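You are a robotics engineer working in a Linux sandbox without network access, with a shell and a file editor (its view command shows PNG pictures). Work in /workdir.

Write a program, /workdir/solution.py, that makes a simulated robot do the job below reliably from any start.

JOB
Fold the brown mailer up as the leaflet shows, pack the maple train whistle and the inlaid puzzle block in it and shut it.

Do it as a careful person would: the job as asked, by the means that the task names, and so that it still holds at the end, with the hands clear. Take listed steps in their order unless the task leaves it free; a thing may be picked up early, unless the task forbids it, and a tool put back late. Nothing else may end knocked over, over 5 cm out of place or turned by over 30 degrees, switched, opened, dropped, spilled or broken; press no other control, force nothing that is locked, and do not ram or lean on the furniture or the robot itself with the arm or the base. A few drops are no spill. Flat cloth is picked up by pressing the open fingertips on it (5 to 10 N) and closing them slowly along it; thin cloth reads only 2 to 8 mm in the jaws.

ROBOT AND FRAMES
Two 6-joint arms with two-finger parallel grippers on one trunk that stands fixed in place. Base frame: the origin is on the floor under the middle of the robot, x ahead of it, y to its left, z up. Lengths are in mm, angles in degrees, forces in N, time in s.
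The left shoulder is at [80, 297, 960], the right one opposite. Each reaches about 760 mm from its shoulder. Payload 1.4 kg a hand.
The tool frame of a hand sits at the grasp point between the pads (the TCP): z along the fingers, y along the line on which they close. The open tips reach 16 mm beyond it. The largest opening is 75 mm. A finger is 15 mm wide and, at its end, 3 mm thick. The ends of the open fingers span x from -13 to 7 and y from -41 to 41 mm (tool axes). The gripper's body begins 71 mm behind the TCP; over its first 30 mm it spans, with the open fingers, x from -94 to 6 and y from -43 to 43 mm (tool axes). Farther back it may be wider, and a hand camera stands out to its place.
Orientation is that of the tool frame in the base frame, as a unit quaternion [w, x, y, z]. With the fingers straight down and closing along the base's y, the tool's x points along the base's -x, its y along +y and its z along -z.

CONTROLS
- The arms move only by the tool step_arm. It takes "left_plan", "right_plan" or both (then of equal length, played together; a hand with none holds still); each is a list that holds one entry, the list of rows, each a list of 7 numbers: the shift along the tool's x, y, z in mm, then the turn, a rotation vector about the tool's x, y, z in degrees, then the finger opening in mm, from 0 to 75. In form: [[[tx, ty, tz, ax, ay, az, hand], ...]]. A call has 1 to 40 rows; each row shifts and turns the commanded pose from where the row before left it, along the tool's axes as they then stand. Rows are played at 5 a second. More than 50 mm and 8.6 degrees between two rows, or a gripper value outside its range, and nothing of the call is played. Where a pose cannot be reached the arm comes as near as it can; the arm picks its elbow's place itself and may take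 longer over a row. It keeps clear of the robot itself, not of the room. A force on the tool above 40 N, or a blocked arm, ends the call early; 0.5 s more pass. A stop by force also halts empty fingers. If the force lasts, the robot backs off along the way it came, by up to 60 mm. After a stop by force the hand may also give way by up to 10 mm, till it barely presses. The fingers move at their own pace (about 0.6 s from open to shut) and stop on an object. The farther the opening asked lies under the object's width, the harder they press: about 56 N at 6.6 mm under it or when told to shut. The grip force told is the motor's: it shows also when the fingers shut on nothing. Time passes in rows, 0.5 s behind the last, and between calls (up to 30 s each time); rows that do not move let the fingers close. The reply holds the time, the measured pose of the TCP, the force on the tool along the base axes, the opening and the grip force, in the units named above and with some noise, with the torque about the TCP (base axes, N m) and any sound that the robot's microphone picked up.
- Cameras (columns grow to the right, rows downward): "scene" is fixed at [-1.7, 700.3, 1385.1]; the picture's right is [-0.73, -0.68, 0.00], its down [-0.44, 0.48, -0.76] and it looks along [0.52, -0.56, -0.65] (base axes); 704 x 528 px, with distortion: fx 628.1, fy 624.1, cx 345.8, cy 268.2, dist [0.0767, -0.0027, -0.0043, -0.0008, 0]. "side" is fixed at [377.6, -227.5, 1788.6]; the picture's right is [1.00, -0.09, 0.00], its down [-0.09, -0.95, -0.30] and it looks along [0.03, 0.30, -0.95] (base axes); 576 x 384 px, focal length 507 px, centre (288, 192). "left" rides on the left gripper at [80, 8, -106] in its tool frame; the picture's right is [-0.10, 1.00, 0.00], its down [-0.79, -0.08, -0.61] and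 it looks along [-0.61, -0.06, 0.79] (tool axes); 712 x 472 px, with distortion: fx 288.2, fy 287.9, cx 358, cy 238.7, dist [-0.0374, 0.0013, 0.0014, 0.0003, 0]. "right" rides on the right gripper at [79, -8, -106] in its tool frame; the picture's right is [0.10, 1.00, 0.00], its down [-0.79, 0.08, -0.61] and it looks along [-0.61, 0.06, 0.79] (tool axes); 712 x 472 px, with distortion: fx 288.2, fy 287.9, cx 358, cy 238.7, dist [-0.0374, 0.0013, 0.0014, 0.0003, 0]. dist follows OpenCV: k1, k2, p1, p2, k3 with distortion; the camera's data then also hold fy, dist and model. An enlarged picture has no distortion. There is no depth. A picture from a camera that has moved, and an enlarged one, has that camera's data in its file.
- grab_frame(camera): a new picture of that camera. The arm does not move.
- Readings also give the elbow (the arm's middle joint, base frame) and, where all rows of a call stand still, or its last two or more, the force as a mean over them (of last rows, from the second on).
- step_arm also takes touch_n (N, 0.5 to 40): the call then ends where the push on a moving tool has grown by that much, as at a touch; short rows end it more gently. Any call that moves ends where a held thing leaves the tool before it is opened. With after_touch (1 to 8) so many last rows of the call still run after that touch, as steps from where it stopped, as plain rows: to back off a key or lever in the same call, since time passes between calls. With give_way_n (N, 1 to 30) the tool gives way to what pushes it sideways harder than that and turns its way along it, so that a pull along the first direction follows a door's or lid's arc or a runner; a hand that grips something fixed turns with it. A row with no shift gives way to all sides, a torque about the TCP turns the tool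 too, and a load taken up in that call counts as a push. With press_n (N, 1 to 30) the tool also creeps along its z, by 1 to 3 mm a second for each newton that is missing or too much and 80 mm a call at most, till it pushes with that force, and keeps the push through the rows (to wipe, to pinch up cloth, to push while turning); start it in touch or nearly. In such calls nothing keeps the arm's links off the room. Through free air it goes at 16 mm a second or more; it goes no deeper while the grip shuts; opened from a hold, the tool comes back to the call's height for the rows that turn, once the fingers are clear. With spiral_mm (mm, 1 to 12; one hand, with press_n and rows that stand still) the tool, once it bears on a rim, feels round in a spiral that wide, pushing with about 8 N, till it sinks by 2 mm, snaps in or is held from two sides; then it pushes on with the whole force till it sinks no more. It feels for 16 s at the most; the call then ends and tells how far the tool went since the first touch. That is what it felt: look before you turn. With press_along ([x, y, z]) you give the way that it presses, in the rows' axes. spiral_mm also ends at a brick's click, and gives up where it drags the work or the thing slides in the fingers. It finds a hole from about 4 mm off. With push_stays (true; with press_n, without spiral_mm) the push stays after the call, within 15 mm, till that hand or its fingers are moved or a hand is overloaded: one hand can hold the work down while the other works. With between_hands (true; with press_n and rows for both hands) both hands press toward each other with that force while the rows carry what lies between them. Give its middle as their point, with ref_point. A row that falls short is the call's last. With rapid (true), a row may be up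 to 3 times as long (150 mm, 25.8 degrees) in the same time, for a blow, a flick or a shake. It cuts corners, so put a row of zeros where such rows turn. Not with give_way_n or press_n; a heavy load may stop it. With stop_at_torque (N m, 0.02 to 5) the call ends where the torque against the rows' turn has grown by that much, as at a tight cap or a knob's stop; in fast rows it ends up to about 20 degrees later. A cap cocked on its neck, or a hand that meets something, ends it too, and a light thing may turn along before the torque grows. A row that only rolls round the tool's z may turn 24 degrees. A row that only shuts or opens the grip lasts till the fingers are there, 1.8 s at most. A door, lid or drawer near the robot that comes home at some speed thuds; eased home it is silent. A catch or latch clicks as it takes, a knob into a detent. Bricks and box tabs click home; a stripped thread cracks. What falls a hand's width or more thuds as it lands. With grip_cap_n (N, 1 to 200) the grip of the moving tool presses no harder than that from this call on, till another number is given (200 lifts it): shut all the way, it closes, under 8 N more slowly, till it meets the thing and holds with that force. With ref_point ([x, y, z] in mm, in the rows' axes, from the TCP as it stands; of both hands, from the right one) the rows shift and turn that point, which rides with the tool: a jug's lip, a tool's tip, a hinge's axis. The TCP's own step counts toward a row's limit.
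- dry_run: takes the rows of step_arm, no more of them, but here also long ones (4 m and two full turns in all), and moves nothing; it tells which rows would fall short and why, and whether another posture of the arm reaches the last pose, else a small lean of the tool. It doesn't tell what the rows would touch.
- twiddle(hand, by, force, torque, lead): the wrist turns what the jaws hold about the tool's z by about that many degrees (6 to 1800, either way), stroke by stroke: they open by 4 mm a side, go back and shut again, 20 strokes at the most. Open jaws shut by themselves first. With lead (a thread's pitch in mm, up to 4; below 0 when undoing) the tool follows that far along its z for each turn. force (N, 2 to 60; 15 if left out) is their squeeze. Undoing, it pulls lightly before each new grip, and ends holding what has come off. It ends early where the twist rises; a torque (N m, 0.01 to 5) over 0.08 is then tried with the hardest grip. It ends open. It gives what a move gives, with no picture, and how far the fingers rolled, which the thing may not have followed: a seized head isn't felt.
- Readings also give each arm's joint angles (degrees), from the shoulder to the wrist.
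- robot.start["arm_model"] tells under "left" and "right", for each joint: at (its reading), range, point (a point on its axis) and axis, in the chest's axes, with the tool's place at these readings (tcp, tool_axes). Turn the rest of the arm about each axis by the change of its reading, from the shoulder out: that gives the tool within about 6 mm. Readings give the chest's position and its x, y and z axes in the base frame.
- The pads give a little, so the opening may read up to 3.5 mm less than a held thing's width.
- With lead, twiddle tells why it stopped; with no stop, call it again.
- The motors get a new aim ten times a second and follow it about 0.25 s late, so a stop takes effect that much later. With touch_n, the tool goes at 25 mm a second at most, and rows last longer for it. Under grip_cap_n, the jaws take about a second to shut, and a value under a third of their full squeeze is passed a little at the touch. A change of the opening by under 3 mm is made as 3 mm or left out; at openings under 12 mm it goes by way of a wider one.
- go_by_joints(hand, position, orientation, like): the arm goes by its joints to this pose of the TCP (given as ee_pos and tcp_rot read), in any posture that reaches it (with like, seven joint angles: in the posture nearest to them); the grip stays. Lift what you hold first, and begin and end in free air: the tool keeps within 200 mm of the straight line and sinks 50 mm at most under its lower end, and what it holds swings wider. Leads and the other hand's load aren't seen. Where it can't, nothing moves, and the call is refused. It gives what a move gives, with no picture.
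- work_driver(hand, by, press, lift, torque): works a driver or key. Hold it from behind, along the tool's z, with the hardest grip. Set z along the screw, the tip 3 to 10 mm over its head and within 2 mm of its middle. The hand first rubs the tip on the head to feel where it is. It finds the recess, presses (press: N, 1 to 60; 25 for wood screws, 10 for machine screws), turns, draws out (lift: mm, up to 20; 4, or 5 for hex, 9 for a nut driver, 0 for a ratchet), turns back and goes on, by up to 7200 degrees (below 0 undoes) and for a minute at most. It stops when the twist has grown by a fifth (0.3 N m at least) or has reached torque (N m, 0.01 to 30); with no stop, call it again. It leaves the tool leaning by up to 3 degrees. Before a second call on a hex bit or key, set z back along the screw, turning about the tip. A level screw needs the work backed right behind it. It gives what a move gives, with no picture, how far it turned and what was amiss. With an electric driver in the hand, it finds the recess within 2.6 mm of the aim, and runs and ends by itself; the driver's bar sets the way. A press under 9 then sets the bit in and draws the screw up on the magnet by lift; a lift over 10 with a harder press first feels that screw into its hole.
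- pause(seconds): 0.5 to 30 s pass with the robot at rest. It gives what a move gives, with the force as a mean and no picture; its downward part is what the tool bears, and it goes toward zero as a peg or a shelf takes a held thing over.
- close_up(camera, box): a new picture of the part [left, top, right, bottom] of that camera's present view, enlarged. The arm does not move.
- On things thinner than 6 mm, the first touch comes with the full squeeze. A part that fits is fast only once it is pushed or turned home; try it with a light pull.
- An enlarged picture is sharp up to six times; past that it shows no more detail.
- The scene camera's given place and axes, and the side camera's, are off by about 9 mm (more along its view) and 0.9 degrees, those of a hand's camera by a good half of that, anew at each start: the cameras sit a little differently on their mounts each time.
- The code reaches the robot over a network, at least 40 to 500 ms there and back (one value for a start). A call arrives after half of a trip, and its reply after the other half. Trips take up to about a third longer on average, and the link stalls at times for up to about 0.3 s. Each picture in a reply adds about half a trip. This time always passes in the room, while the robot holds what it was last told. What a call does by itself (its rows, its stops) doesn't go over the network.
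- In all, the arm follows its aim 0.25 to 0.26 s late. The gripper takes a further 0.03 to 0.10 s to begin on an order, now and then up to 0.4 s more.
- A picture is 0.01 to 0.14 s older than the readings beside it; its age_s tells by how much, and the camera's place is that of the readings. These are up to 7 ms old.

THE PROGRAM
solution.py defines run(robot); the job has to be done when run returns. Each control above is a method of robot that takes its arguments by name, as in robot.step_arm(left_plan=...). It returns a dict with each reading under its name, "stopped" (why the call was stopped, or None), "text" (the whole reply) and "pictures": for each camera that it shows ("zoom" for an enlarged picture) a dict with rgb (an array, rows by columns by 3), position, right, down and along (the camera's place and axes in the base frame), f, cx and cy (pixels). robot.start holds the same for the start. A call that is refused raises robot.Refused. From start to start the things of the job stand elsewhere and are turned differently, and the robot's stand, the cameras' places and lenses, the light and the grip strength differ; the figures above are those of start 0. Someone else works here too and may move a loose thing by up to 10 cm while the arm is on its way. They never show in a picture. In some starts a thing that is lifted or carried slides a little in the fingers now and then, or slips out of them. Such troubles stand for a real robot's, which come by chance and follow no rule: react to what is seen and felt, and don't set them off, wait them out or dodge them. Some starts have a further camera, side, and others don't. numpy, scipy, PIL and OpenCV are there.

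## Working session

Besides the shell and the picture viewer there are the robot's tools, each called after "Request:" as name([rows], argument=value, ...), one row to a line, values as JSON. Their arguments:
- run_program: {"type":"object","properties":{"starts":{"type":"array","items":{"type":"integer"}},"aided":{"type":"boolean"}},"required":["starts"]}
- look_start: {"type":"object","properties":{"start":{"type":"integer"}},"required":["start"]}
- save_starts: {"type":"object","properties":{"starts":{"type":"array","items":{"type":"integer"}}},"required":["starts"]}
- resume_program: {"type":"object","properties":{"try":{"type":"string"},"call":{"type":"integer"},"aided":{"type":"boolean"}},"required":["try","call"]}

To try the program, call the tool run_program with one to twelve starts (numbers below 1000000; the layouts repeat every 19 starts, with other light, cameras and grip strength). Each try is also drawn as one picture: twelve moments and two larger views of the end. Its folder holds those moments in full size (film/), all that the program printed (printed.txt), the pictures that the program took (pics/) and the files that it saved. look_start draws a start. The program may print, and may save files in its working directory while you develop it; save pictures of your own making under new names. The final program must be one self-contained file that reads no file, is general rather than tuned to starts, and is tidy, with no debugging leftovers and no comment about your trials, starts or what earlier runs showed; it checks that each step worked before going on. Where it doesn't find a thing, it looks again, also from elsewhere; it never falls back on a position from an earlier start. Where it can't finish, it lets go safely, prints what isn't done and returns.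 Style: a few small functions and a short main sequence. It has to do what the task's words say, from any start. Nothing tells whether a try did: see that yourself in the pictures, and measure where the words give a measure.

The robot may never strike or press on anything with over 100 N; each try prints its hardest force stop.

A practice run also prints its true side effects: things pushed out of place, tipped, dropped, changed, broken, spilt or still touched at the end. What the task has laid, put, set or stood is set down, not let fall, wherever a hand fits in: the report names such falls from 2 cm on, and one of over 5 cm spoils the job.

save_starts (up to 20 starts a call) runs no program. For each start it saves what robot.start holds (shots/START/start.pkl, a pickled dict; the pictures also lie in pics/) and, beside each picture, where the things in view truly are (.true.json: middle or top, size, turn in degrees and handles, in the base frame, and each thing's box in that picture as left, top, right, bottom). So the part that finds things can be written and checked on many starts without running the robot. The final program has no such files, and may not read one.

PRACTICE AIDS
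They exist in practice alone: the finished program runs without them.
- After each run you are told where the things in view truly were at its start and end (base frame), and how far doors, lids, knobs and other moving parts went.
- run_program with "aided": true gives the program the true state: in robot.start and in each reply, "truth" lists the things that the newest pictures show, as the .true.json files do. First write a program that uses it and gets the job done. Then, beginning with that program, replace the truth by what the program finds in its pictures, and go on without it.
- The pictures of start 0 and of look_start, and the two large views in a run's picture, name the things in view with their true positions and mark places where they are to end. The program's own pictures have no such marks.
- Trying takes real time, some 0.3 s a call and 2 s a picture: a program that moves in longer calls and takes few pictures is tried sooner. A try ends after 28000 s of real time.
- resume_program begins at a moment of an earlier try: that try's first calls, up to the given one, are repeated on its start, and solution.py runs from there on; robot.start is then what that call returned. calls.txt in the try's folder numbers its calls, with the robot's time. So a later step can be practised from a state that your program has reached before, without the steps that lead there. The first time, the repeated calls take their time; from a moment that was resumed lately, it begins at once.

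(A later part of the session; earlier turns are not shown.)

```bash
cd /workdir; cat src/f_moves.py
```

```text
# ---------------------------------------------------------------- getting about without knocking anything

PARKED = vec(-45, -15, 110, 70, 90, 0)
LINK, LINK_MARGIN = 42, 10           # a link's radius, and what the robot itself keeps free round it
# Balls (x, y, z, radius) that fill a finger, measured from its pad, and the gripper's body.
FINGER_BALLS = np.array([
    (6, 1, 14, 2), (-2, 1, 14, 2), (5, 2, 3, 3), (-12, 2, 3, 3), (4, 3, -10, 4), (-23, 3, -10, 4), (2, 6, -24, 6),
    (-35, 6, -24, 6), (-16, 6, -24, 6), (-1, 10, -40, 9), (-25, 10, -40, 9), (-50, 10, -40, 9), (-4, 14, -59, 12),
    (-30, 14, -59, 12), (-56, 14, -59, 12), (-82, 14, -60, 12)], float)
BODY_BALLS = np.array(
    [(x, y, -81, 13) for x in (-83, -57, -31, -5) for y in (-32, 0, 32)] + [(-44, 0, z, 33) for z in (-110, -145, -180)]
    + [(x, 0, -123, 12) for x in (5, 30, 55)] + [(87, 0, -118, 22)], float)


def touch(point, rotation, opening=0, finger=0, push=(0, 0, 0)):
    """The waypoint that has a fingertip (finger 1 or -1 along the tool's y) or the spot between them at a point."""
    tip = FINGERTIP + np.multiply.outer(finger * (opening / 2 + 1), Y)
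    return Way(pose(np.asarray(point, float) - dot(rotation, tip[..., None, :]), rotation), opening, tuple(push))


def arm_balls(arm, joints, opening):
    """Centres and radii of balls that fill the fingers, the gripper's body and the arm's links."""
    finger = FINGER_BALLS + (0, opening / 2, 0, 0)
    gripper = np.vstack([finger, finger * (1, -1, 1, 1), BODY_BALLS, arm.load])
    points, axes, _ = linkage(arm.side, joints)
    _, root, elbow, bend, wrist, _ = np.moveaxis(points, -2, 0)
    motor = wrist + 56 * arm.side * axes[..., 4, :]
    crank = elbow - 60 * between(np.cross(axes[..., 2, :], unit(bend - elbow)), unit(elbow - bend), ELBOW_BEND)
    links = [*np.linspace(root, elbow, 7)[2:], *np.linspace(crank, bend, 6),
             (bend + wrist) / 2, motor, motor + (bend - wrist) * 0.45]
    return (np.concatenate([apply(arm.tool_at(joints), gripper[:, :3]), np.stack(links, -2)], -2),
            np.r_[gripper[:, 3], [LINK] * len(links)])


def ease(arm, way):
    """How far inside their limits the joints are at a waypoint (degrees), or the gripper off the platform (mm)."""
    body = apply(way.tool, [(8, 0, 16), (100, 0, -120), (-44, 0, -190)] +
                 [(x, y, -80) for x in (-94, 6) for y in (-64, 64)])
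    room = np.maximum(body[..., 0] - PLATFORM_FRONT, body[..., 2] - PLATFORM_TOP).min(-1)
    return np.minimum(joint_margin(arm.joints_for(way.tool)), room)


def easiest(arm, choices, enough=12):
    """Of some lists of waypoints, the first that the arm can take with ease, or else the easiest."""
    return max(choices, key=lambda ways: min(enough, *(ease(arm, way) for way in ways)))


class Room:
    """What one arm has to keep clear of: the mailer, the table and the tray, the leaflet, the other arm."""

    def __init__(self, rig, arm, place=None, angles=(), touching=()):
        other = rig.other(arm)
        self.arm, self.far_end, self.tray, self.touching = arm, rig.far_end, rig.tray, touching
        self.other, radii = arm_balls(other, other.goal, max(other.opening, other.width))
        self.other_radii = radii + LINK_MARGIN * (radii == LINK)
        poses = panel_poses(rig.belief.place if place is None else place, {**rig.belief.angles, **dict(angles)})
        self.panels = {name: inverse(panel) for name, panel in poses.items() if name not in touching}

    def gaps(self, joints, opening):
        """For each of the arm's balls, how far it is from the nearest thing."""
        centres, radii = arm_balls(self.arm, joints, opening)
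        x, height = centres[..., 0], centres[..., 2] - TABLE
        gaps = {"table": height, "leaflet": self.far_end + 0.3 * height - x,
                "platform": np.maximum(x - PLATFORM_FRONT, centres[..., 2] - PLATFORM_TOP),
                "tray": self.tray.distance(centres),
                "arm": (cdist(centres.reshape(-1, 3), self.other) - self.other_radii).min(1).reshape(x.shape)
                - LINK_MARGIN * (radii == LINK)}
        for name, back in self.panels.items():
            local = apply(back, centres)
            gaps[name] = np.hypot(np.maximum(outside_by(name, local), 0), local[..., 2] - BOARD / 2) - BOARD / 2
        for name in {"table", "tray"} & set(self.touching):
            gaps[name] = gaps[name] + 99 * (radii < 5)
        self.last = {name: (gap - radii - np.minimum(radii, 12) * 0.6).min(-1) for name, gap in gaps.items()}
        return np.min(list(gaps.values()), 0) - radii, radii

    def gap(self, joints, opening):
        """The least room, with the space between the fingers taken as filled."""
        return np.minimum(self.gaps(joints, opening)[0], self.gaps(joints, 0)[0]).min(-1)

    def spare(self, way):
        """Room to spare at a waypoint beyond what is wise to keep, which is least at the fingertips."""
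        gaps, radii = self.gaps(np.clip(self.arm.joints_for(way.tool), JOINT_LOW, JOINT_HIGH), way.opening)
        return np.minimum((gaps - 0.6 * np.minimum(radii, 12)).min(-1), ease(self.arm, way) - 5)


@dataclass
class Stage:
    """A moment of a motion: a stack of waypoints that would do, given in the mailer's frame."""
    options: Way
    angles: dict                  # the creases that have changed by then
    touching: tuple = ()
    costs: np.ndarray = 0
    families: np.ndarray = 0      # from stage to stage, a plan keeps to one family
    place: np.ndarray = None


@dataclass
class Plan:
    arm: Arm
    ways: list
    picks: list
    spares: list
    cost: float


def plan(rig, arm, stages, limit=np.inf):
    """Pick a waypoint from each stage, so that the hand has room to spare all along and turns little.

    The plan ends early at a stage that would take its cost over the limit."""
    spares, origins, totals, before = [], [], 0, None
    for stage in stages:
        place = rig.belief.place if stage.place is None else stage.place
        spare = Room(rig, arm, place, stage.angles, stage.touching).spare(stage.options.within(place))
        rotations = stage.options.tool[:, :3, :3].reshape(-1, 9)
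        arrivals = np.zeros((len(spare), 1))
        if before:
            arrivals = totals + 6 * (3 - rotations @ before[0].T) + 1e6 * np.not_equal.outer(stage.families, before[1])
        sums = arrivals.min(1) + np.exp(np.minimum(-spare / 3, 10)) + stage.costs
        if sums.min() > limit and before:
            break
        totals, before = sums, (rotations, stage.families)
        spares.append(spare)
        origins.append(arrivals.argmin(1))
    picks = [totals.argmin()]
    for origin in origins[:0:-1]:
        picks.insert(0, origin[picks[0]])
    ways = [replace(stage.options, tool=stage.options.tool[pick]) for stage, pick in zip(stages, picks)]
    return Plan(arm, ways, picks, [spare[pick] for spare, pick in zip(spares, picks)], totals.min())


def route(rig, arm, way, wanted=22):
    """Joint angles that lead to a waypoint by the shortest of some detours that keeps clear of everything."""
    room, opening = Room(rig, arm), max(arm.opening, way.opening)
    low, high = JOINT_LOW + 4, JOINT_HIGH - 4

    def stations(joints):
        tool = arm.tool_at(joints)
        away = unit((tool[:3, 3] - apply(rig.belief.place, (60, 0, 0))) * (1, 1, 0))
        home = unit((shoulder(arm.side) - tool[:3, 3]) * (1, 1, 0))
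        shifts = [up * Z + aside for up in (50, 110, 190, 280) for aside in (0, 70 * away, -60 * tool[:3, 2], -70 * X, 140 * home)]
        return [joints, *np.clip(arm.joints_for(pose(shifts + [20 * Z + 70 * home]) @ tool), low, high)]

    nodes = stations(arm.goal) + stations(np.clip(arm.joints_for(way.tool), JOINT_LOW, JOINT_HIGH))
    first, last = 0, len(nodes) // 2
    ends = [(apply(arm.tool_at(nodes[end]), FINGERTIP), room.gap(nodes[end], opening)) for end in (first, last)]

    @cache
    def lack(a, b):
        joints = np.linspace(nodes[a], nodes[b], 3 + int(abs(nodes[a] - nodes[b]).max() / 2.5))[1:-1]
        tips = apply(arm.tool_at(joints), FINGERTIP)
        needed = np.min([gap - 2 + 0.15 * np.linalg.norm(tips - end, axis=1) for end, gap in ends], 0)
        return (np.minimum(needed, wanted) - room.gap(joints, opening)).max()

    def length(path):
        return sum(np.linalg.norm((nodes[a] - nodes[b]) * (3, 3, 2, 1.5, 1, 0.5)) for a, b in zip(path, path[1:]))

    paths = sorted(((first, a, b, last) for a in range(last) for b in range(last, len(nodes))), key=length)
    for allowed in (0, 6, 14, 30):
        for start, a, b, end in paths:
            if lack(start, a) <= allowed and lack(b, end) <= allowed and lack(a, b) <= allowed:
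                return [nodes[a], nodes[b], nodes[end]]
    raise Unfinished(f"the {arm.name} hand finds no free way")


def travel(rig, arm, way):
    """Take a hand through free air to a waypoint, easing in and out of each leg."""
    ways, before, arm.trim = [], arm.goal, DROOP
    for joints in route(rig, arm, way):
        if abs(joints - before).max() > 0.01:
            tools = arm.tool_at(np.linspace(before, joints, 6))
            count = 4 + sum(steps_between(start, end, 7, 1.1) for start, end in zip(tools, tools[1:])) // 4
            shares = (1 - np.cos(np.linspace(0, np.pi, count + 1)[1:])) / 2
            ways += [Way(tool, way.opening) for tool in arm.tool_at(before + np.outer(shares, joints - before))]
        before = joints
    rig.move({arm: ways or [way]}, pace=45, rest=2)


def park(rig, arm):
    if abs(arm.goal - PARKED).max() > 3:
        travel(rig, arm, Way(arm.tool_at(PARKED), arm.opening))
    if arm.unsure:                               # rows are relative; this makes the command known again
        tool = linkage(arm.side, PARKED)[2]
        rig.call("go_by_joints", hand=arm.name, position=tool[:3, 3].tolist(),
                 orientation=np.roll(Rotation.from_matrix(tool[:3, :3]).as_quat(), 1).tolist())
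        arm.command, arm.unsure = PARKED, False
        log("resync", arm.name, arm.joints - PARKED)


# ---------------------------------------------------------------- looking

HAND_CAMERA, GAZE = vec(80, 0, -106), unit(vec(-0.35, 0, 1))


def viewpoint(target, distance, rotation):
    return Way(pose(target - dot(rotation, (HAND_CAMERA + np.multiply.outer(distance, GAZE))[..., None, :]), rotation), 75)


def lookout(rig, arm, target, heading, pitch, distance):
    """The waypoint that shows a point of the mailer's frame most nearly from where it is asked."""
    swerve, nod, roll, farther = grid(range(-40, 41, 10), range(-10, 21, 10), range(-60, 61, 30), (-40, 0, 40))
    ways = viewpoint(target, distance + farther, aim(heading + swerve, pitch + nod, roll))
    costs = (swerve / 25) ** 2 + (nod / 15) ** 2 + (roll / 70) ** 2 + (farther / 50) ** 2
    return plan(rig, arm, [Stage(ways, {}, (), costs)]).ways[0].within(rig.belief.place)


def look_down(rig, arm, x, y, distance):
    """A picture of a spot of the table, from about straight above it."""
    bearing = np.degrees(np.arctan2(y - shoulder(arm.side)[1], x - shoulder(arm.side)[0]))
    target = apply(inverse(rig.belief.place), (x, y, TABLE))
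    travel(rig, arm, lookout(rig, arm, target, bearing - rig.belief["place"][2], 78, distance))
    return rig.picture(arm.name)


def survey(rig):
    """Look at the mailer with each free hand from its own side, and from elsewhere if it is not made out."""
    free = [arm for arm in rig.arms.values() if not arm.holds]
    for arm in free:
        park(rig, arm)
    if not free:
        return
    for heading, pitch, distance in ((45, 66, 350), (10, 70, 420), (80, 66, 420)):
        pictures = []
        for arm in free:
            travel(rig, arm, lookout(rig, arm, vec(15, 15 * arm.side, 45), -heading * arm.side, pitch, distance))
            pictures.append(rig.picture(arm.name))
            park(rig, arm)
        if rig.study([*pictures, rig.picture("scene")]):
            if rig.right in free:
                rig.spot(pictures[-1], rig.tray, rig.tray.pose[:3, 3], 100)
            return
    raise Unfinished("the mailer cannot be made out")


def find(rig, thing, *likely):
    """Look for a thing from above: first at some likely places, then all over the table."""
    for x, y, *_ in (*likely, *((x, y) for y in (-230, 0, 230, -400, 400) for x in (420, 290, 550))):
        arm = rig.right if y < 100 else rig.left
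        park(rig, rig.other(arm))
        if rig.spot(look_down(rig, arm, x, y, 200 + thing.size[0]), thing, (x, y), 50 + thing.size[0]):
            return
    raise Unfinished(f"the {thing.name} is not to be seen")


def approach(rig, found):
    """Take a hand to the start of a plan and look from there; gives the plan's waypoints in the base frame."""
    arm = found.arm
    travel(rig, arm, found.ways[0].within(rig.belief.place))
    rig.glance(arm)
    ways = [way.within(rig.belief.place) for way in found.ways]
    rig.move({arm: ways[:1]})
    rig.settle(arm)
    return ways


def insist(rig, failure, done, step, *arguments, tries=4):
    """Repeat a step until the pictures show that it has worked."""
    for _ in range(tries):
        if done():
            return
        log(f"--- {step.__name__}", *[getattr(each, "name", each) for each in arguments])
        with suppress(Astray):
            step(rig, *arguments)
        survey(rig)
    if not done():
        raise Unfinished(failure)


def find_blank(rig):
    """Find the flat blank, from more than one place if need be; gives the picture that showed it."""
    for arm, x, y in ((rig.left, 400, 170), (rig.right, 420, 0), (rig.left, 420, 350), (rig.right, 420, -250)):
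        rig.belief.reset("place", (x, y, 0), (200, 200, 60))
        picture = look_down(rig, arm, x, y, 400)
        park(rig, arm)
        if rig.learn(picture, 220, 90, 10):
            xs = mailer_points(rig.belief.place, rig.belief.angles)[:, 0]
            rig.far_end = xs.max()
            return picture
    raise Unfinished("the mailer's blank is not to be seen")


def calibrate(rig, arm):
    """Learn an arm's errors from pictures of the flat blank, taken in varied postures; tells whether enough showed it."""
    target, learnt = apply(rig.belief.place, (20, 50 * arm.side, 0)), 0
    bearing = np.degrees(np.arctan2(*(target - shoulder(arm.side))[1::-1]))
    for swerve, pitch, roll, distance in ((0, 85, 0, 300), (-40, 70, -75, 240), (50, 60, -50, 230),
                                          (0, 60, 0, 220), (-50, 60, 50, 230), (40, 70, 75, 240)):
        ways = [viewpoint(target, distance + farther, aim(bearing + swerve * share, pitch, roll))
                for share in (1, 0.6, 0.3, 0) for farther in (0, 40, 80)]
        ways = [way for way in ways if ease(arm, way) > 3]
        if ways:
            travel(rig, arm, ways[0])
            learnt += rig.learn(rig.picture(arm.name), 64 if learnt < 2 else 24, 8)
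    park(rig, arm)
    return learnt > 2


def get_bearings(rig):
    """Find the blank and learn the errors of arms and cameras from it; start again if it has been moved meanwhile."""
    for arm in rig.arms.values():
        park(rig, arm)
    for _ in range(4):
        rig.belief.adopt(Belief())
        overview = find_blank(rig)
        if calibrate(rig, rig.right) and calibrate(rig, rig.left) and rig.learn(overview):
            break
    else:
        raise Unfinished("the pictures of the blank do not agree")
    rig.learn(rig.picture("scene"), 48, 4)
    xs = mailer_points(rig.belief.place, rig.belief.angles)[:, 0]
    rig.near_end, rig.far_end, rig.belief.free = xs.min(), xs.max() + 5, HINGES
    find(rig, rig.tray)
    park(rig, rig.right)


# ---------------------------------------------------------------- pinching panels

def grasps_at(x, y, fingers, flip):
    """Poses in the flat blank's frame with the board between the pads."""
    x, y, z = np.broadcast_arrays(x, y, np.full(len(flip), BOARD / 2))
    return pose(np.column_stack([x, y, z]), axes_from(fingers, flip[:, None] * np.cross(Z, fingers)))


def grip_stages(rig, name, grasps, goals, costs=0, also=(), back=40):
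    """Stages that pinch a panel in one of some ways and take it through some sets of crease angles."""
    angles, families, touching = rig.belief.angles, np.arange(len(grasps)), (name, *also)
    around = panel_pose(name, angles) @ grasps
    return [Stage(Way(around @ pose(-back * Z), 32), {}, touching, 0, families),
            Stage(Way(around, 32), {}, touching, costs, families),
            *(Stage(Way(panel_pose(name, {**angles, **goal}) @ grasps, 0), goal, touching, 0, families) for goal in goals)]


def pinch(rig, found):
    """Bring the open fingers round a panel's edge and shut them on it; gives the plan's further waypoints."""
    arm, (ready, around, held, *rest) = found.arm, approach(rig, found)
    log("pinch", arm.name, np.round(found.spares), round(found.cost, 1))
    rig.move({arm: [around]}, pace=8, rest=2)
    rig.move({arm: [around.toward(held, share) for share in (0.25, 0.5, 0.75, 1)]}, pace=8, rest=3, grip_cap_n=200)
    rig.st("shut", arm)
    rig.belief.expect()
    if not arm.holds:
        rig.move({arm: [around, ready]}, pace=15)
        raise Astray
    return [held, *rest]


def let_go(rig, arm, way=None, back=45):
    """Open the fingers, on the way to a waypoint, and draw them back."""
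    way = replace(way or arm.way, opening=min(arm.width + 30, 75), push=(0, 0, 0))
    rig.move({arm: [replace(arm.way, opening=min(arm.width + 18, 75), push=(0, 0, 0)), way]}, pace=15)
    rig.move({arm: easiest(arm, [[way.shifted(up * Z - (back - up) * way.tool[:3, 2])] for up in (0, 20, 40)])}, pace=15)
    rig.st("away", arm)


def bend_plan(rig, arm, name, farthest):
    slant, flip = grid(range(10, 81, 10), (1, -1))
    outward, along = (X, arm.side * Y) if name == "tuck" else (arm.side * Y, X)
    spot = vec(268, arm.side * 66) if name == "tuck" else vec(198, arm.side * 123)
    grasps = grasps_at(*spot, -between(outward, along, slant), flip)
    return plan(rig, arm, grip_stages(rig, name, grasps, [{name: fold} for fold in np.linspace(rig.belief[name], farthest, 7)]))


def bend(rig, arm, name, farthest):
    """Pinch a flap of the lid, bend it over and give the crease time to set."""
    ways = pinch(rig, bend_plan(rig, arm, name, farthest))
    rig.move({arm: ways[1:]}, pace=12)
    rig.st("bend", arm, rig.other(arm))
    rig.call("pause", seconds=25)
    rig.move({arm: ways[-2:-4:-1]}, pace=12)
    let_go(rig, arm)
    rig.belief.expect({name: springs_back_to(farthest) + 7})


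def clamp_plan(rig, arm, places=(), limit=np.inf):
    """Pinch the lid itself, reaching across its unfolded wing; at each of some places the hand has to get off it again."""
    slant, flip, along = grid(range(0, 56, 5), (1, -1), (170, 185, 200))
    grasps = grasps_at(along, arm.side * 80, -between(arm.side * Y, X, slant), flip)
    ready, around, held = grip_stages(rig, "lid", grasps, [{}], ((slant - 30) / 40) ** 2, (f"{arm.name} wing",), 85)
    found = plan(rig, arm, [ready, around, held, *(replace(stage, place=place) for place in places for stage in (held, ready))], limit)
    return replace(found, ways=found.ways[:2] + found.ways[2:3] * ((len(found.ways) - 1) // 2))
```

```bash
cd /workdir; cat src/g_walls.py src/h_sides.py
```

```text
# ---------------------------------------------------------------- lifting flat panels, moving the blank, raising walls

OUTWARD = {"front": -1, "back": 1}
EAR_LENGTH = 55.3


def ear_of(wall, side):
    return f"{HAND[side]} {wall} ear"


def pry_plan(rig, arm, name, along, width):
    """With one fingertip in a flat panel's crease and one at its edge, the hand leans over and takes the edge along."""
    panel = PANELS[name]
    crease = panel_pose(panel.parent, rig.belief.angles) @ pose(panel.hinge * (1, 1, 0) + along * X,
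                                                                axes_from(Z, np.cross(panel.axis, Z)))
    flat = [other for other in PANELS if panel_pose(other, rig.belief.angles)[2, 2] > 0.94]
    heading, pitch = grid((90, -90), range(45, 130, 5))

    def stage(lean, height, opening, push=0):
        rotation = turn(Y, lean) @ aim(heading, pitch)
        ways = touch((10, 0, height), rotation, opening, np.sign(rotation[:, 0, 1]), (0, 0, -push)).within(crease)
        return Stage(ways, {}, ("table", name, *flat), ((pitch - 90) / 40) ** 2, np.arange(len(pitch)))

    span = width + 10
    return plan(rig, arm, [stage(-3.5, 15, 75), stage(-3.5, 3, 75, 12), stage(-3.5, 3, span, 12), stage(-1.5, 3, span, 12),
                           stage(12, 3, width, 12), stage(52, 3, width - 3, 12), stage(52, 15, 75), stage(20, 60, 75)])


def pry(rig, found):
    arm, (_, down, closed, levelled, begun, leaning, loose, clear) = found.arm, approach(rig, found)
    log("pry", arm.name, np.round(found.spares), round(found.cost, 1))
    rig.move({arm: [replace(down, push=(0, 0, 0)), down]}, pace=6, rest=2)
    shutting = [closed] * 2 + [closed.toward(levelled, share) for share in np.linspace(0, 1, 10)]
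    rig.move({arm: [replace(way, opening=0) for way in shutting]}, grip_cap_n=6)
    rig.st("caught", arm)
    leans = [levelled.toward(begun, 0.4), levelled.toward(begun, 0.7), begun, leaning]
    rig.move({arm: [replace(way, opening=0) for way in leans]}, pace=12)
    rig.st("leant", arm)
    rig.move({arm: [replace(leaning, opening=75, push=(0, 0, -3)), loose, clear]}, grip_cap_n=200)


def ear_stages(rig, wall, side, folds, places=None):
    """Stages that pinch an ear's corner and then carry its wall through some angles, the ear bending as suits the arm."""
    ear, angles = ear_of(wall, side), rig.belief.angles
    slant, flip, bend = grid(range(30, 111, 10), (1, -1), range(-40, 81, 5))
    corner = np.column_stack([OUTWARD[wall] * (59 + np.interp(slant, (0, 45, 90), (48, 40, 27))),
                              side * (95 + np.interp(slant, (0, 45, 90), (20, 35, 47))), np.full(len(slant), BOARD / 2)])
    fingers = -between(OUTWARD[wall] * X, side * Y, slant)
    grasps, families = pose(corner, axes_from(fingers, flip[:, None] * np.cross(Z, fingers))), slant * flip
    now, first = panel_pose(ear, angles) @ grasps, panel_pose(ear, {wall: folds[0], ear: bend}) @ grasps
    around = pose(apply(now, -7 * Z) - apply(first, -7 * Z)) @ first
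    lower_tip = apply(around, FINGERTIP)[:, 2] - 17 * abs(around[:, 2, 1])
    around = pose(np.clip(7 - lower_tip, 0, 9)[:, None] * around[:, :3, 1] * np.sign(around[:, 2:3, 1])) @ around
    askew = 0.004 * ((bend - angles[ear]) ** 2 + (folds[0] - angles[wall]) ** 2)
    stages = [Stage(Way(pose(-35 * now[:, :3, 2]) @ around, 32), {}, (ear,), askew, families),
              Stage(Way(around, 32), {}, (ear,), askew, families)]
    for fold, place in zip(folds, places or [None] * len(folds)):
        least, most = np.interp(fold, (0, 90, 145), (-10, -25, -40)), np.interp(fold, (90, 120, 145), (80, 10, -10))
        stages.append(Stage(Way(panel_pose(ear, {wall: fold, ear: bend}) @ grasps, 0), {wall: fold}, (ear,),
                            1e3 * ((bend < least) | (bend > most)), families, place))
    return stages


def clear_place(rig, x, y, heading):
    """The place nearest to a wanted one where the mailer is on the table and off the leaflet and the tray."""
    points = mailer_points(on_table((0, 0, heading)), rig.belief.angles)
    x = max(x, rig.near_end - 20 - points[SAMPLE_PANEL == 0, 0].min())
    x = min(x, (rig.far_end + 0.3 * (points[:, 2] - TABLE) - points[:, 0]).min())
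    while rig.tray.distance(points + (x, y, 0)).min() < 22:
        y += 5
    return vec(x, y, heading)


def is_at(rig, place):
    return (abs(rig.belief["place"] - place) < (14, 18, 6)).all()


def is_lifted(rig, wall):
    return rig.belief[wall] + rig.belief[ear_of(wall, LEFT)] > 18


def lift_ear(rig, wall):
    ear = ear_of(wall, LEFT)
    pry(rig, min((pry_plan(rig, arm, ear, OUTWARD[wall] * 83, EAR_LENGTH) for arm in rig.arms.values()),
                 key=lambda each: each.cost))
    rig.belief.expect({ear: 24})


def drag(rig, target):
    """Slide the mailer toward a place: by its lid if that stands, else by a left ear, which has to be lifted first."""
    stops = [rig.belief["place"]] + [clear_place(rig, *stop) for stop in np.linspace(rig.belief["place"], target, 7)[1:]]
    places, choices = list(map(on_table, stops)), []
    if rig.belief["back"] > 60:
        choices = [(clamp_plan(rig, arm, places[1:], limit=20), None) for arm in rig.arms.values()]
    else:
        for wall in OUTWARD:
            with rig.belief.supposing({} if is_lifted(rig, wall) else {ear_of(wall, LEFT): 24}):
                stages = ear_stages(rig, wall, LEFT, [rig.belief[wall]] * len(places), places)
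                choices.append((plan(rig, rig.left, stages, limit=30), wall))
    found, wall = min(choices, key=lambda choice: choice[0].cost - 10 * len(choice[0].ways) + 18 * (choice[1] == "front"))
    if len(found.ways) < 4:
        raise Astray
    if wall and not is_lifted(rig, wall):
        return lift_ear(rig, wall)
    pinch(rig, found)
    rig.move({found.arm: list(map(Way.within, found.ways[2:], places))}, pace=12, rest=3)
    rig.belief.reset("place", stops[len(found.ways) - 3], (8, 8, 4))
    rig.st("dragged", found.arm)
    let_go(rig, found.arm, back=45 if wall else 85)
    rig.belief.expect({ear_of(wall, LEFT): 25} if wall else {})


def move_to(rig, x, y, heading):
    target = clear_place(rig, x, y, heading)
    insist(rig, "the mailer does not move to where it can be worked on", lambda: is_at(rig, target), drag, target)


def fold_by_ear(rig, wall):
    """Fold a wall by its left ear as far as the arm gets, and hold it there for the crease to set."""
    now, choices = rig.belief[wall], []
    for head_start in (0, 15, 30) if now > 12 else (0,):
        folds = np.r_[now + head_start:146:14, 153]
        found = plan(rig, rig.left, ear_stages(rig, wall, LEFT, folds), limit=25 if now < 12 and wall == "back" else 32)
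        choices.append((found, folds[:max(len(found.ways) - 2, 0)]))
    found, folds = min(choices, key=lambda choice: choice[0].cost - choice[1].max(initial=0))
    if len(folds) < 2:
        raise Astray
    arm, ways, rest = found.arm, pinch(rig, found), springs_back_to(folds[-1])
    rig.move({arm: [replace(way, push=(0, 0, -3)) for way in ways[1:]]}, pace=12)
    rig.st(f"fold {folds[-1]:.0f}", arm)
    rig.call("pause", seconds=25)
    rig.move({arm: [replace(way, push=(0, 0, -1.5)) for way, fold in zip(ways, folds) if fold > rest + 22][::-1] or ways[-1:]},
             pace=12)
    let_go(rig, arm, ways[abs(folds - rest - 8).argmin()])
    rig.belief.expect({wall: rest + 5, **{ear_of(wall, side): 10 for side in HAND}})


def folding_place(rig, wall):
    """Where the left hand can follow a wall's ear all the way round; the leaflet may leave little room for the lid."""
    if wall == "front":
        return clear_place(rig, 422, 175, -19)
    x = clear_place(rig, np.clip(rig.far_end - 295, 320, 365), 230, 14)[0]
    return clear_place(rig, x, np.clip(rig.belief["place"][1], 200, 260), np.interp(x, (305, 340, 390), (5, 18, 27)))


def raise_wall(rig, wall):
    """The next step toward having a wall stand: get the mailer in place, lift the wall's left ear, or fold."""
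    place = folding_place(rig, wall)
    if not is_at(rig, place):
        drag(rig, place)
    elif not is_lifted(rig, wall):
        lift_ear(rig, wall)
    else:
        fold_by_ear(rig, wall)


def raise_walls(rig):
    insist(rig, "the back wall does not stand", lambda: rig.belief["back"] > 82, raise_wall, "back", tries=14)
    rig.mark("back")
    insist(rig, "the front wall does not stand", lambda: rig.belief["front"] > 66, raise_wall, "front", tries=10)
# ---------------------------------------------------------------- ears and side walls

# Points on the edges of the shut fingers.
STYLUS = np.array([(x, y * np.interp(z, (-60, -13, 0, 16), (26, 7, 4.5, 2.3)), z) for z in range(16, -70, -4)
                   for x in np.linspace(np.interp(z, (-52, -40, 16), (-90, -58, -4)), 8, 4) for y in (-1, 1)])


def hold_plan(rig, arm):
    """Pinch the front wall from above, near the arm's own end and leaning away from the other."""
    lean, flip, along = grid(range(-10, 56, 5), (1, -1), (40, 50, 60))
    grasps = grasps_at(-105, arm.side * along, -between(-X, arm.side * Y, lean), flip)
    body = apply(panel_pose("front", {"front": 90}) @ grasps, BODY_BALLS[:, :3])
    crowding = np.exp(-(arm.side * body[..., 1] - BODY_BALLS[:, 3]).min(1) / 25)
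    return plan(rig, arm, grip_stages(rig, "front", grasps, [{"front": 87}], crowding))


def take_hold(rig, arm):
    if rig.other(arm).holds:
        let_go(rig, rig.other(arm))
        park(rig, rig.other(arm))
        raise Astray
    held, = pinch(rig, hold_plan(rig, arm))
    rig.move({arm: [replace(held, push=(0, 0, -4))]})
    rig.belief.expect({"front": 87}, 4)


def hold(rig, arm):
    insist(rig, "the front wall cannot be held", lambda: arm.holds, take_hold, arm)


def set_ear(rig, arm, wall):
    """Pinch a folded ear from above and bring it, and its wall, square."""
    ear = ear_of(wall, arm.side)
    slant, flip = grid(range(0, 61, 5), (1, -1))
    grasps = grasps_at(OUTWARD[wall] * 99, arm.side * 130, -between(OUTWARD[wall] * X, arm.side * Y, slant), flip)
    stages = grip_stages(rig, ear, grasps, [{}, {wall: 92, ear: 90}, {wall: 86, ear: 90}])
    _, beyond, square = pinch(rig, plan(rig, arm, stages))
    rig.move({arm: [beyond]}, pace=6, rest=8)
    rig.st("beyond", arm)
    rig.move({arm: [square]}, pace=3)
    let_go(rig, arm)
    rig.belief.expect({wall: 84, ear: 90}, 4)


def stylus_stage(name, angles, spot, outward, tilts, slants, back=0, push=1.5):
    """The shut fingers' tip on the underside of a panel, at a spot of the flat blank.

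    The hand is tilted off the panel's face, and slanted from a direction along it toward the panel's far edge."""
    tilt, slant, roll = grid(tilts, slants, range(-180, 180, 15))
    far = np.cross(PANELS[name].axis, Z)
    fingers = -between(between(outward, -far, slant), -Z, tilt)
    rotation = axes_from(fingers, Z) @ turn(Z, roll)
    points = vec(*spot, 0) + (STYLUS - FINGERTIP) @ rotation.swapaxes(1, 2)
    proud = np.where(outside_by(name, points) < 0, points[..., 2], 0).max(1)
    ways = touch(vec(*spot, 0) - proud[:, None] * Z - back * fingers, rotation, push=push * Z)
    return Stage(ways.within(panel_pose(name, angles)), angles, (name,), (proud / 10) ** 2)


def ear_plan(rig, arm, wall):
    ear, angles = ear_of(wall, arm.side), rig.belief.angles

    def stage(bend, **more):
        return stylus_stage(ear, {**angles, ear: bend}, (OUTWARD[wall] * 87, arm.side * 133), OUTWARD[wall] * X,
                            (-30, -15, 0, 15, 30, 45), (-20, 0, 20, 35, 50), **more)

    start = angles[ear] - 18
    return plan(rig, arm, [stage(start, back=55, push=0), stage(start, push=0),
                           *map(stage, np.linspace(start + 25, 152, 7)), stage(75, push=0), stage(70, back=55, push=0)])


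def fold_ear(rig, arm, wall):
    hold(rig, rig.other(arm))
    found = ear_plan(rig, arm, wall)
    log("ear", np.round(found.spares), found.cost)
    _, *ways, loose, clear = approach(rig, found)
    rig.move({arm: ways}, pace=12)
    rig.call("pause", seconds=20)
    rig.st("swept", arm)
    rig.move({arm: [*ways[-2:-4:-1], loose, clear]}, pace=15)
    rig.belief.expect({ear_of(wall, arm.side): 86})


def fold_ears(rig):
    move_to(rig, 385, 195, 0)
    for arm in (rig.right, rig.left):
        for wall in OUTWARD:
            ear = ear_of(wall, arm.side)
            insist(rig, f"the {ear} does not stay in", lambda: rig.belief[ear] > 72, fold_ear, arm, wall)


SPRUNG, STANDING = 25, 80          # a side flap that is higher than this has been lifted before, or is rolled down


def flap_of(side):
    return [f"{HAND[side]} {part}" for part in ("outer", "inner", "rim")]


def side_plan(rig, arm):
    """The shut fingers lift a side flap and bend it over; opening, they then roll it down round the ears and squeeze it.

    A flap that is bent over already is taken between the open fingers at once."""
    side, (pitch, along) = arm.side, grid(range(45, 91, 5), range(-35, 11, 5))
    outer, inner = (rig.belief[name] for name in flap_of(side)[:2])

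    def stage(y, z, lean, opening, folds, press=0):
        tips = np.column_stack([along, 0 * along + side * y, 0 * along + z])
        ways = touch(tips, turn(X, -side * lean) @ aim(0, pitch), opening, -side, (0, 0, -press))
        touching = ("table", "floor", *flap_of(side), ear_of("front", side), ear_of("back", side))
        return Stage(ways, dict(zip(flap_of(side), folds)), touching, (along / 40) ** 2 + ((pitch - 90) / 80) ** 2)

    def lifting(rise, radius, lean, opening=0):
        tip = vec(98, 0) + radius * vec(*cos_sin(rise)) - (opening + 2) * (opening > 0) * vec(*cos_sin(-lean))
        return stage(*tip, lean, opening, (max(rise, outer), inner))

    def rolling(dip, squeeze=0):
        y, z = vec(92, 63) - np.interp(dip, (-10, 66), (42, 59)) * vec(*cos_sin(dip))
        lean = np.interp(dip, (0, 60), (25, 0))
        return stage(y, z, lean, (102 - squeeze - y) / cos_sin(lean)[0], (90, 45 + dip / 2), 2 * (dip > -20))

    if outer > STANDING:
        stages = [stage(74, z, 0, 38, (90, 90)) for z in (85, 16)]
    elif outer > SPRUNG and inner > 35:
        rises = outer - 12, outer - 12, *np.linspace(outer - 10, 95, 7)
        stages = [*map(lifting, rises, (110, 75, *[48] * 7), (50, 50, *np.linspace(50, 27, 7)), [62] * 9),
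                  *(rolling(dip, 6) for dip in (-10, 15, 35, 52, 66))]
    else:
        low = max(outer - 20, 6.5)
        stages = [*map(lifting, (low + 4, low - 1, low, *np.linspace(low + 18, 85, 4)), (160, 140, 110, *[104] * 4),
                       (50, 50, 50, 50, 43, 35, 28)), *map(rolling, (-60, -35, -10, 15, 35, 52, 66))]
    return plan(rig, arm, [*stages, stage(94, 16, 0, 0, (90, 90))])


def slide(rig, holder, target):
    """Take the mailer to a place with the hand that holds its front wall."""
    held = holder.way.within(inverse(rig.belief.place))
    stops = np.linspace(rig.belief["place"], target, 5)[1:]
    rig.move({holder: [replace(held.within(on_table(stop)), push=(0, 0, -1)) for stop in stops]}, pace=6)
    rig.move({holder: [held.within(on_table(target))]}, rest=3)
    rig.belief.reset("place", target, (8, 8, 4))
    survey(rig)


def make_way(rig, arm):
    """Have the other hand hold the mailer in a good place, with the lid's wing and the back ear out of a side flap's way."""
    side, wing = arm.side, f"{arm.name} wing"
    hold(rig, rig.other(arm))
    target = clear_place(rig, *{LEFT: (385, 195, 0), RIGHT: (365, 170, 20)}[side])
    if not is_at(rig, target):
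        slide(rig, rig.other(arm), target)
    insist(rig, f"the lid's {wing} is in the way",
           lambda: apply(panel_pose(wing, rig.belief.angles), (170, side * 137, 0))[0] > 56, bend, arm, wing, -25)
    if rig.belief[f"{arm.name} outer"] <= SPRUNG and (rig.belief["back"] < 83 or abs(rig.belief[ear_of("back", side)] - 90) > 5):
        set_ear(rig, arm, "back")


def roll_side(rig, arm, ways):
    """Roll a side flap up and over; if it lies flat, the other hand tips the mailer for the fingers to get under it."""
    side, holder = arm.side, rig.other(arm)
    held, pivot = holder.way, rig.belief.place @ pose((0, -side * (100 if rig.belief[f"{holder.name} outer"] > 60 else 150), 0))
    if rig.belief[f"{arm.name} outer"] <= SPRUNG:
        tipped = held.within(pivot @ pose(rotation=turn(X, side * 9.5)) @ inverse(pivot))
        rig.move({holder: [replace(tipped, push=(0, 0, 0))]}, pace=4)
    rig.move({arm: ways[1:3]}, pace=10)
    rig.st("under", arm)
    rig.move({arm: [ways[3]], holder: [held]}, pace=6)
    rig.move({arm: ways[4:]}, pace=10)
    rig.st("over", arm)


def latch(rig, arm, shut, clicks):
    """Squeeze a rolled-down wall and bear on it ever more off-centre, which drives the inner wall's tabs into their slots."""
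    along = apply(shut.tool, FINGERTIP)[0]

    def way(opening, lean=0, press=0, lever=0):
        tip, rotation = vec(along, arm.side * 94.5, 25), turn(X, arm.side * lean) @ shut.tool[:3, :3]
        return replace(touch(tip, rotation, opening, 0, (0, 0, -press)).within(rig.belief.place),
                       at=FINGERTIP - lever * arm.side * Y @ rotation)

    rig.move({arm: [way(18)]}, pace=4, rest=2)
    rig.settle(arm, within=3)
    rig.move({arm: [way(0)]}, rest=4)
    rig.st("regrip", arm)
    if rig.other(arm).holds:
        let_go(rig, rig.other(arm))
        park(rig, rig.other(arm))
    for lean, press, lever in zip(range(0, 13, 2), (9, 14, 17, 19, 20, 20, 20), (20, 65, 95, 115, 130, 145, 155)):
        if rig.clicks >= clicks or not rig.move({arm: [way(0, lean, press, lever)]}, 1, 3, again=0):
            break
        rig.st(f"lean {lean}", arm)
    rig.move({arm: [way(0, 0, 6, 50), way(0)]}, pace=2)


def fold_side(rig, arm, clicks):
    standing = rig.belief[f"{arm.name} outer"] > STANDING
    if not standing:
        make_way(rig, arm)
    found = side_plan(rig, arm)
    log("side", np.round(found.spares), found.cost)
    ways = approach(rig, found)
    if not standing:
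        roll_side(rig, arm, ways[:10])
    rig.move({arm: ways[1 if standing else 10:]}, pace=6, rest=4)
    rig.st("shut", arm, rig.other(arm))
    rig.mark(f"squeezed {arm.name}")
    rig.belief.expect({**dict.fromkeys(flap_of(arm.side)[:2], 90), "front": 88, "back": 88}, 7)
    if 5 < arm.width < 16:
        latch(rig, arm, found.ways[-1], clicks)
    let_go(rig, arm, back=80)


def fold_sides(rig):
    for arm in (rig.left, rig.right):
        clicks = rig.clicks + 2                  # each of a wall's two tabs clicks as it drops into its slot
        insist(rig, f"the {arm.name} side wall has not clicked home", lambda: rig.clicks >= clicks, fold_side, arm, clicks, tries=6)
        rig.belief.fix({f"{arm.name} {part}": 90 for part in ("outer", "inner", "front ear", "back ear")})
        rig.mark(f"side {arm.name}")
    rig.belief.fix({"front": 90, "back": 90})
```

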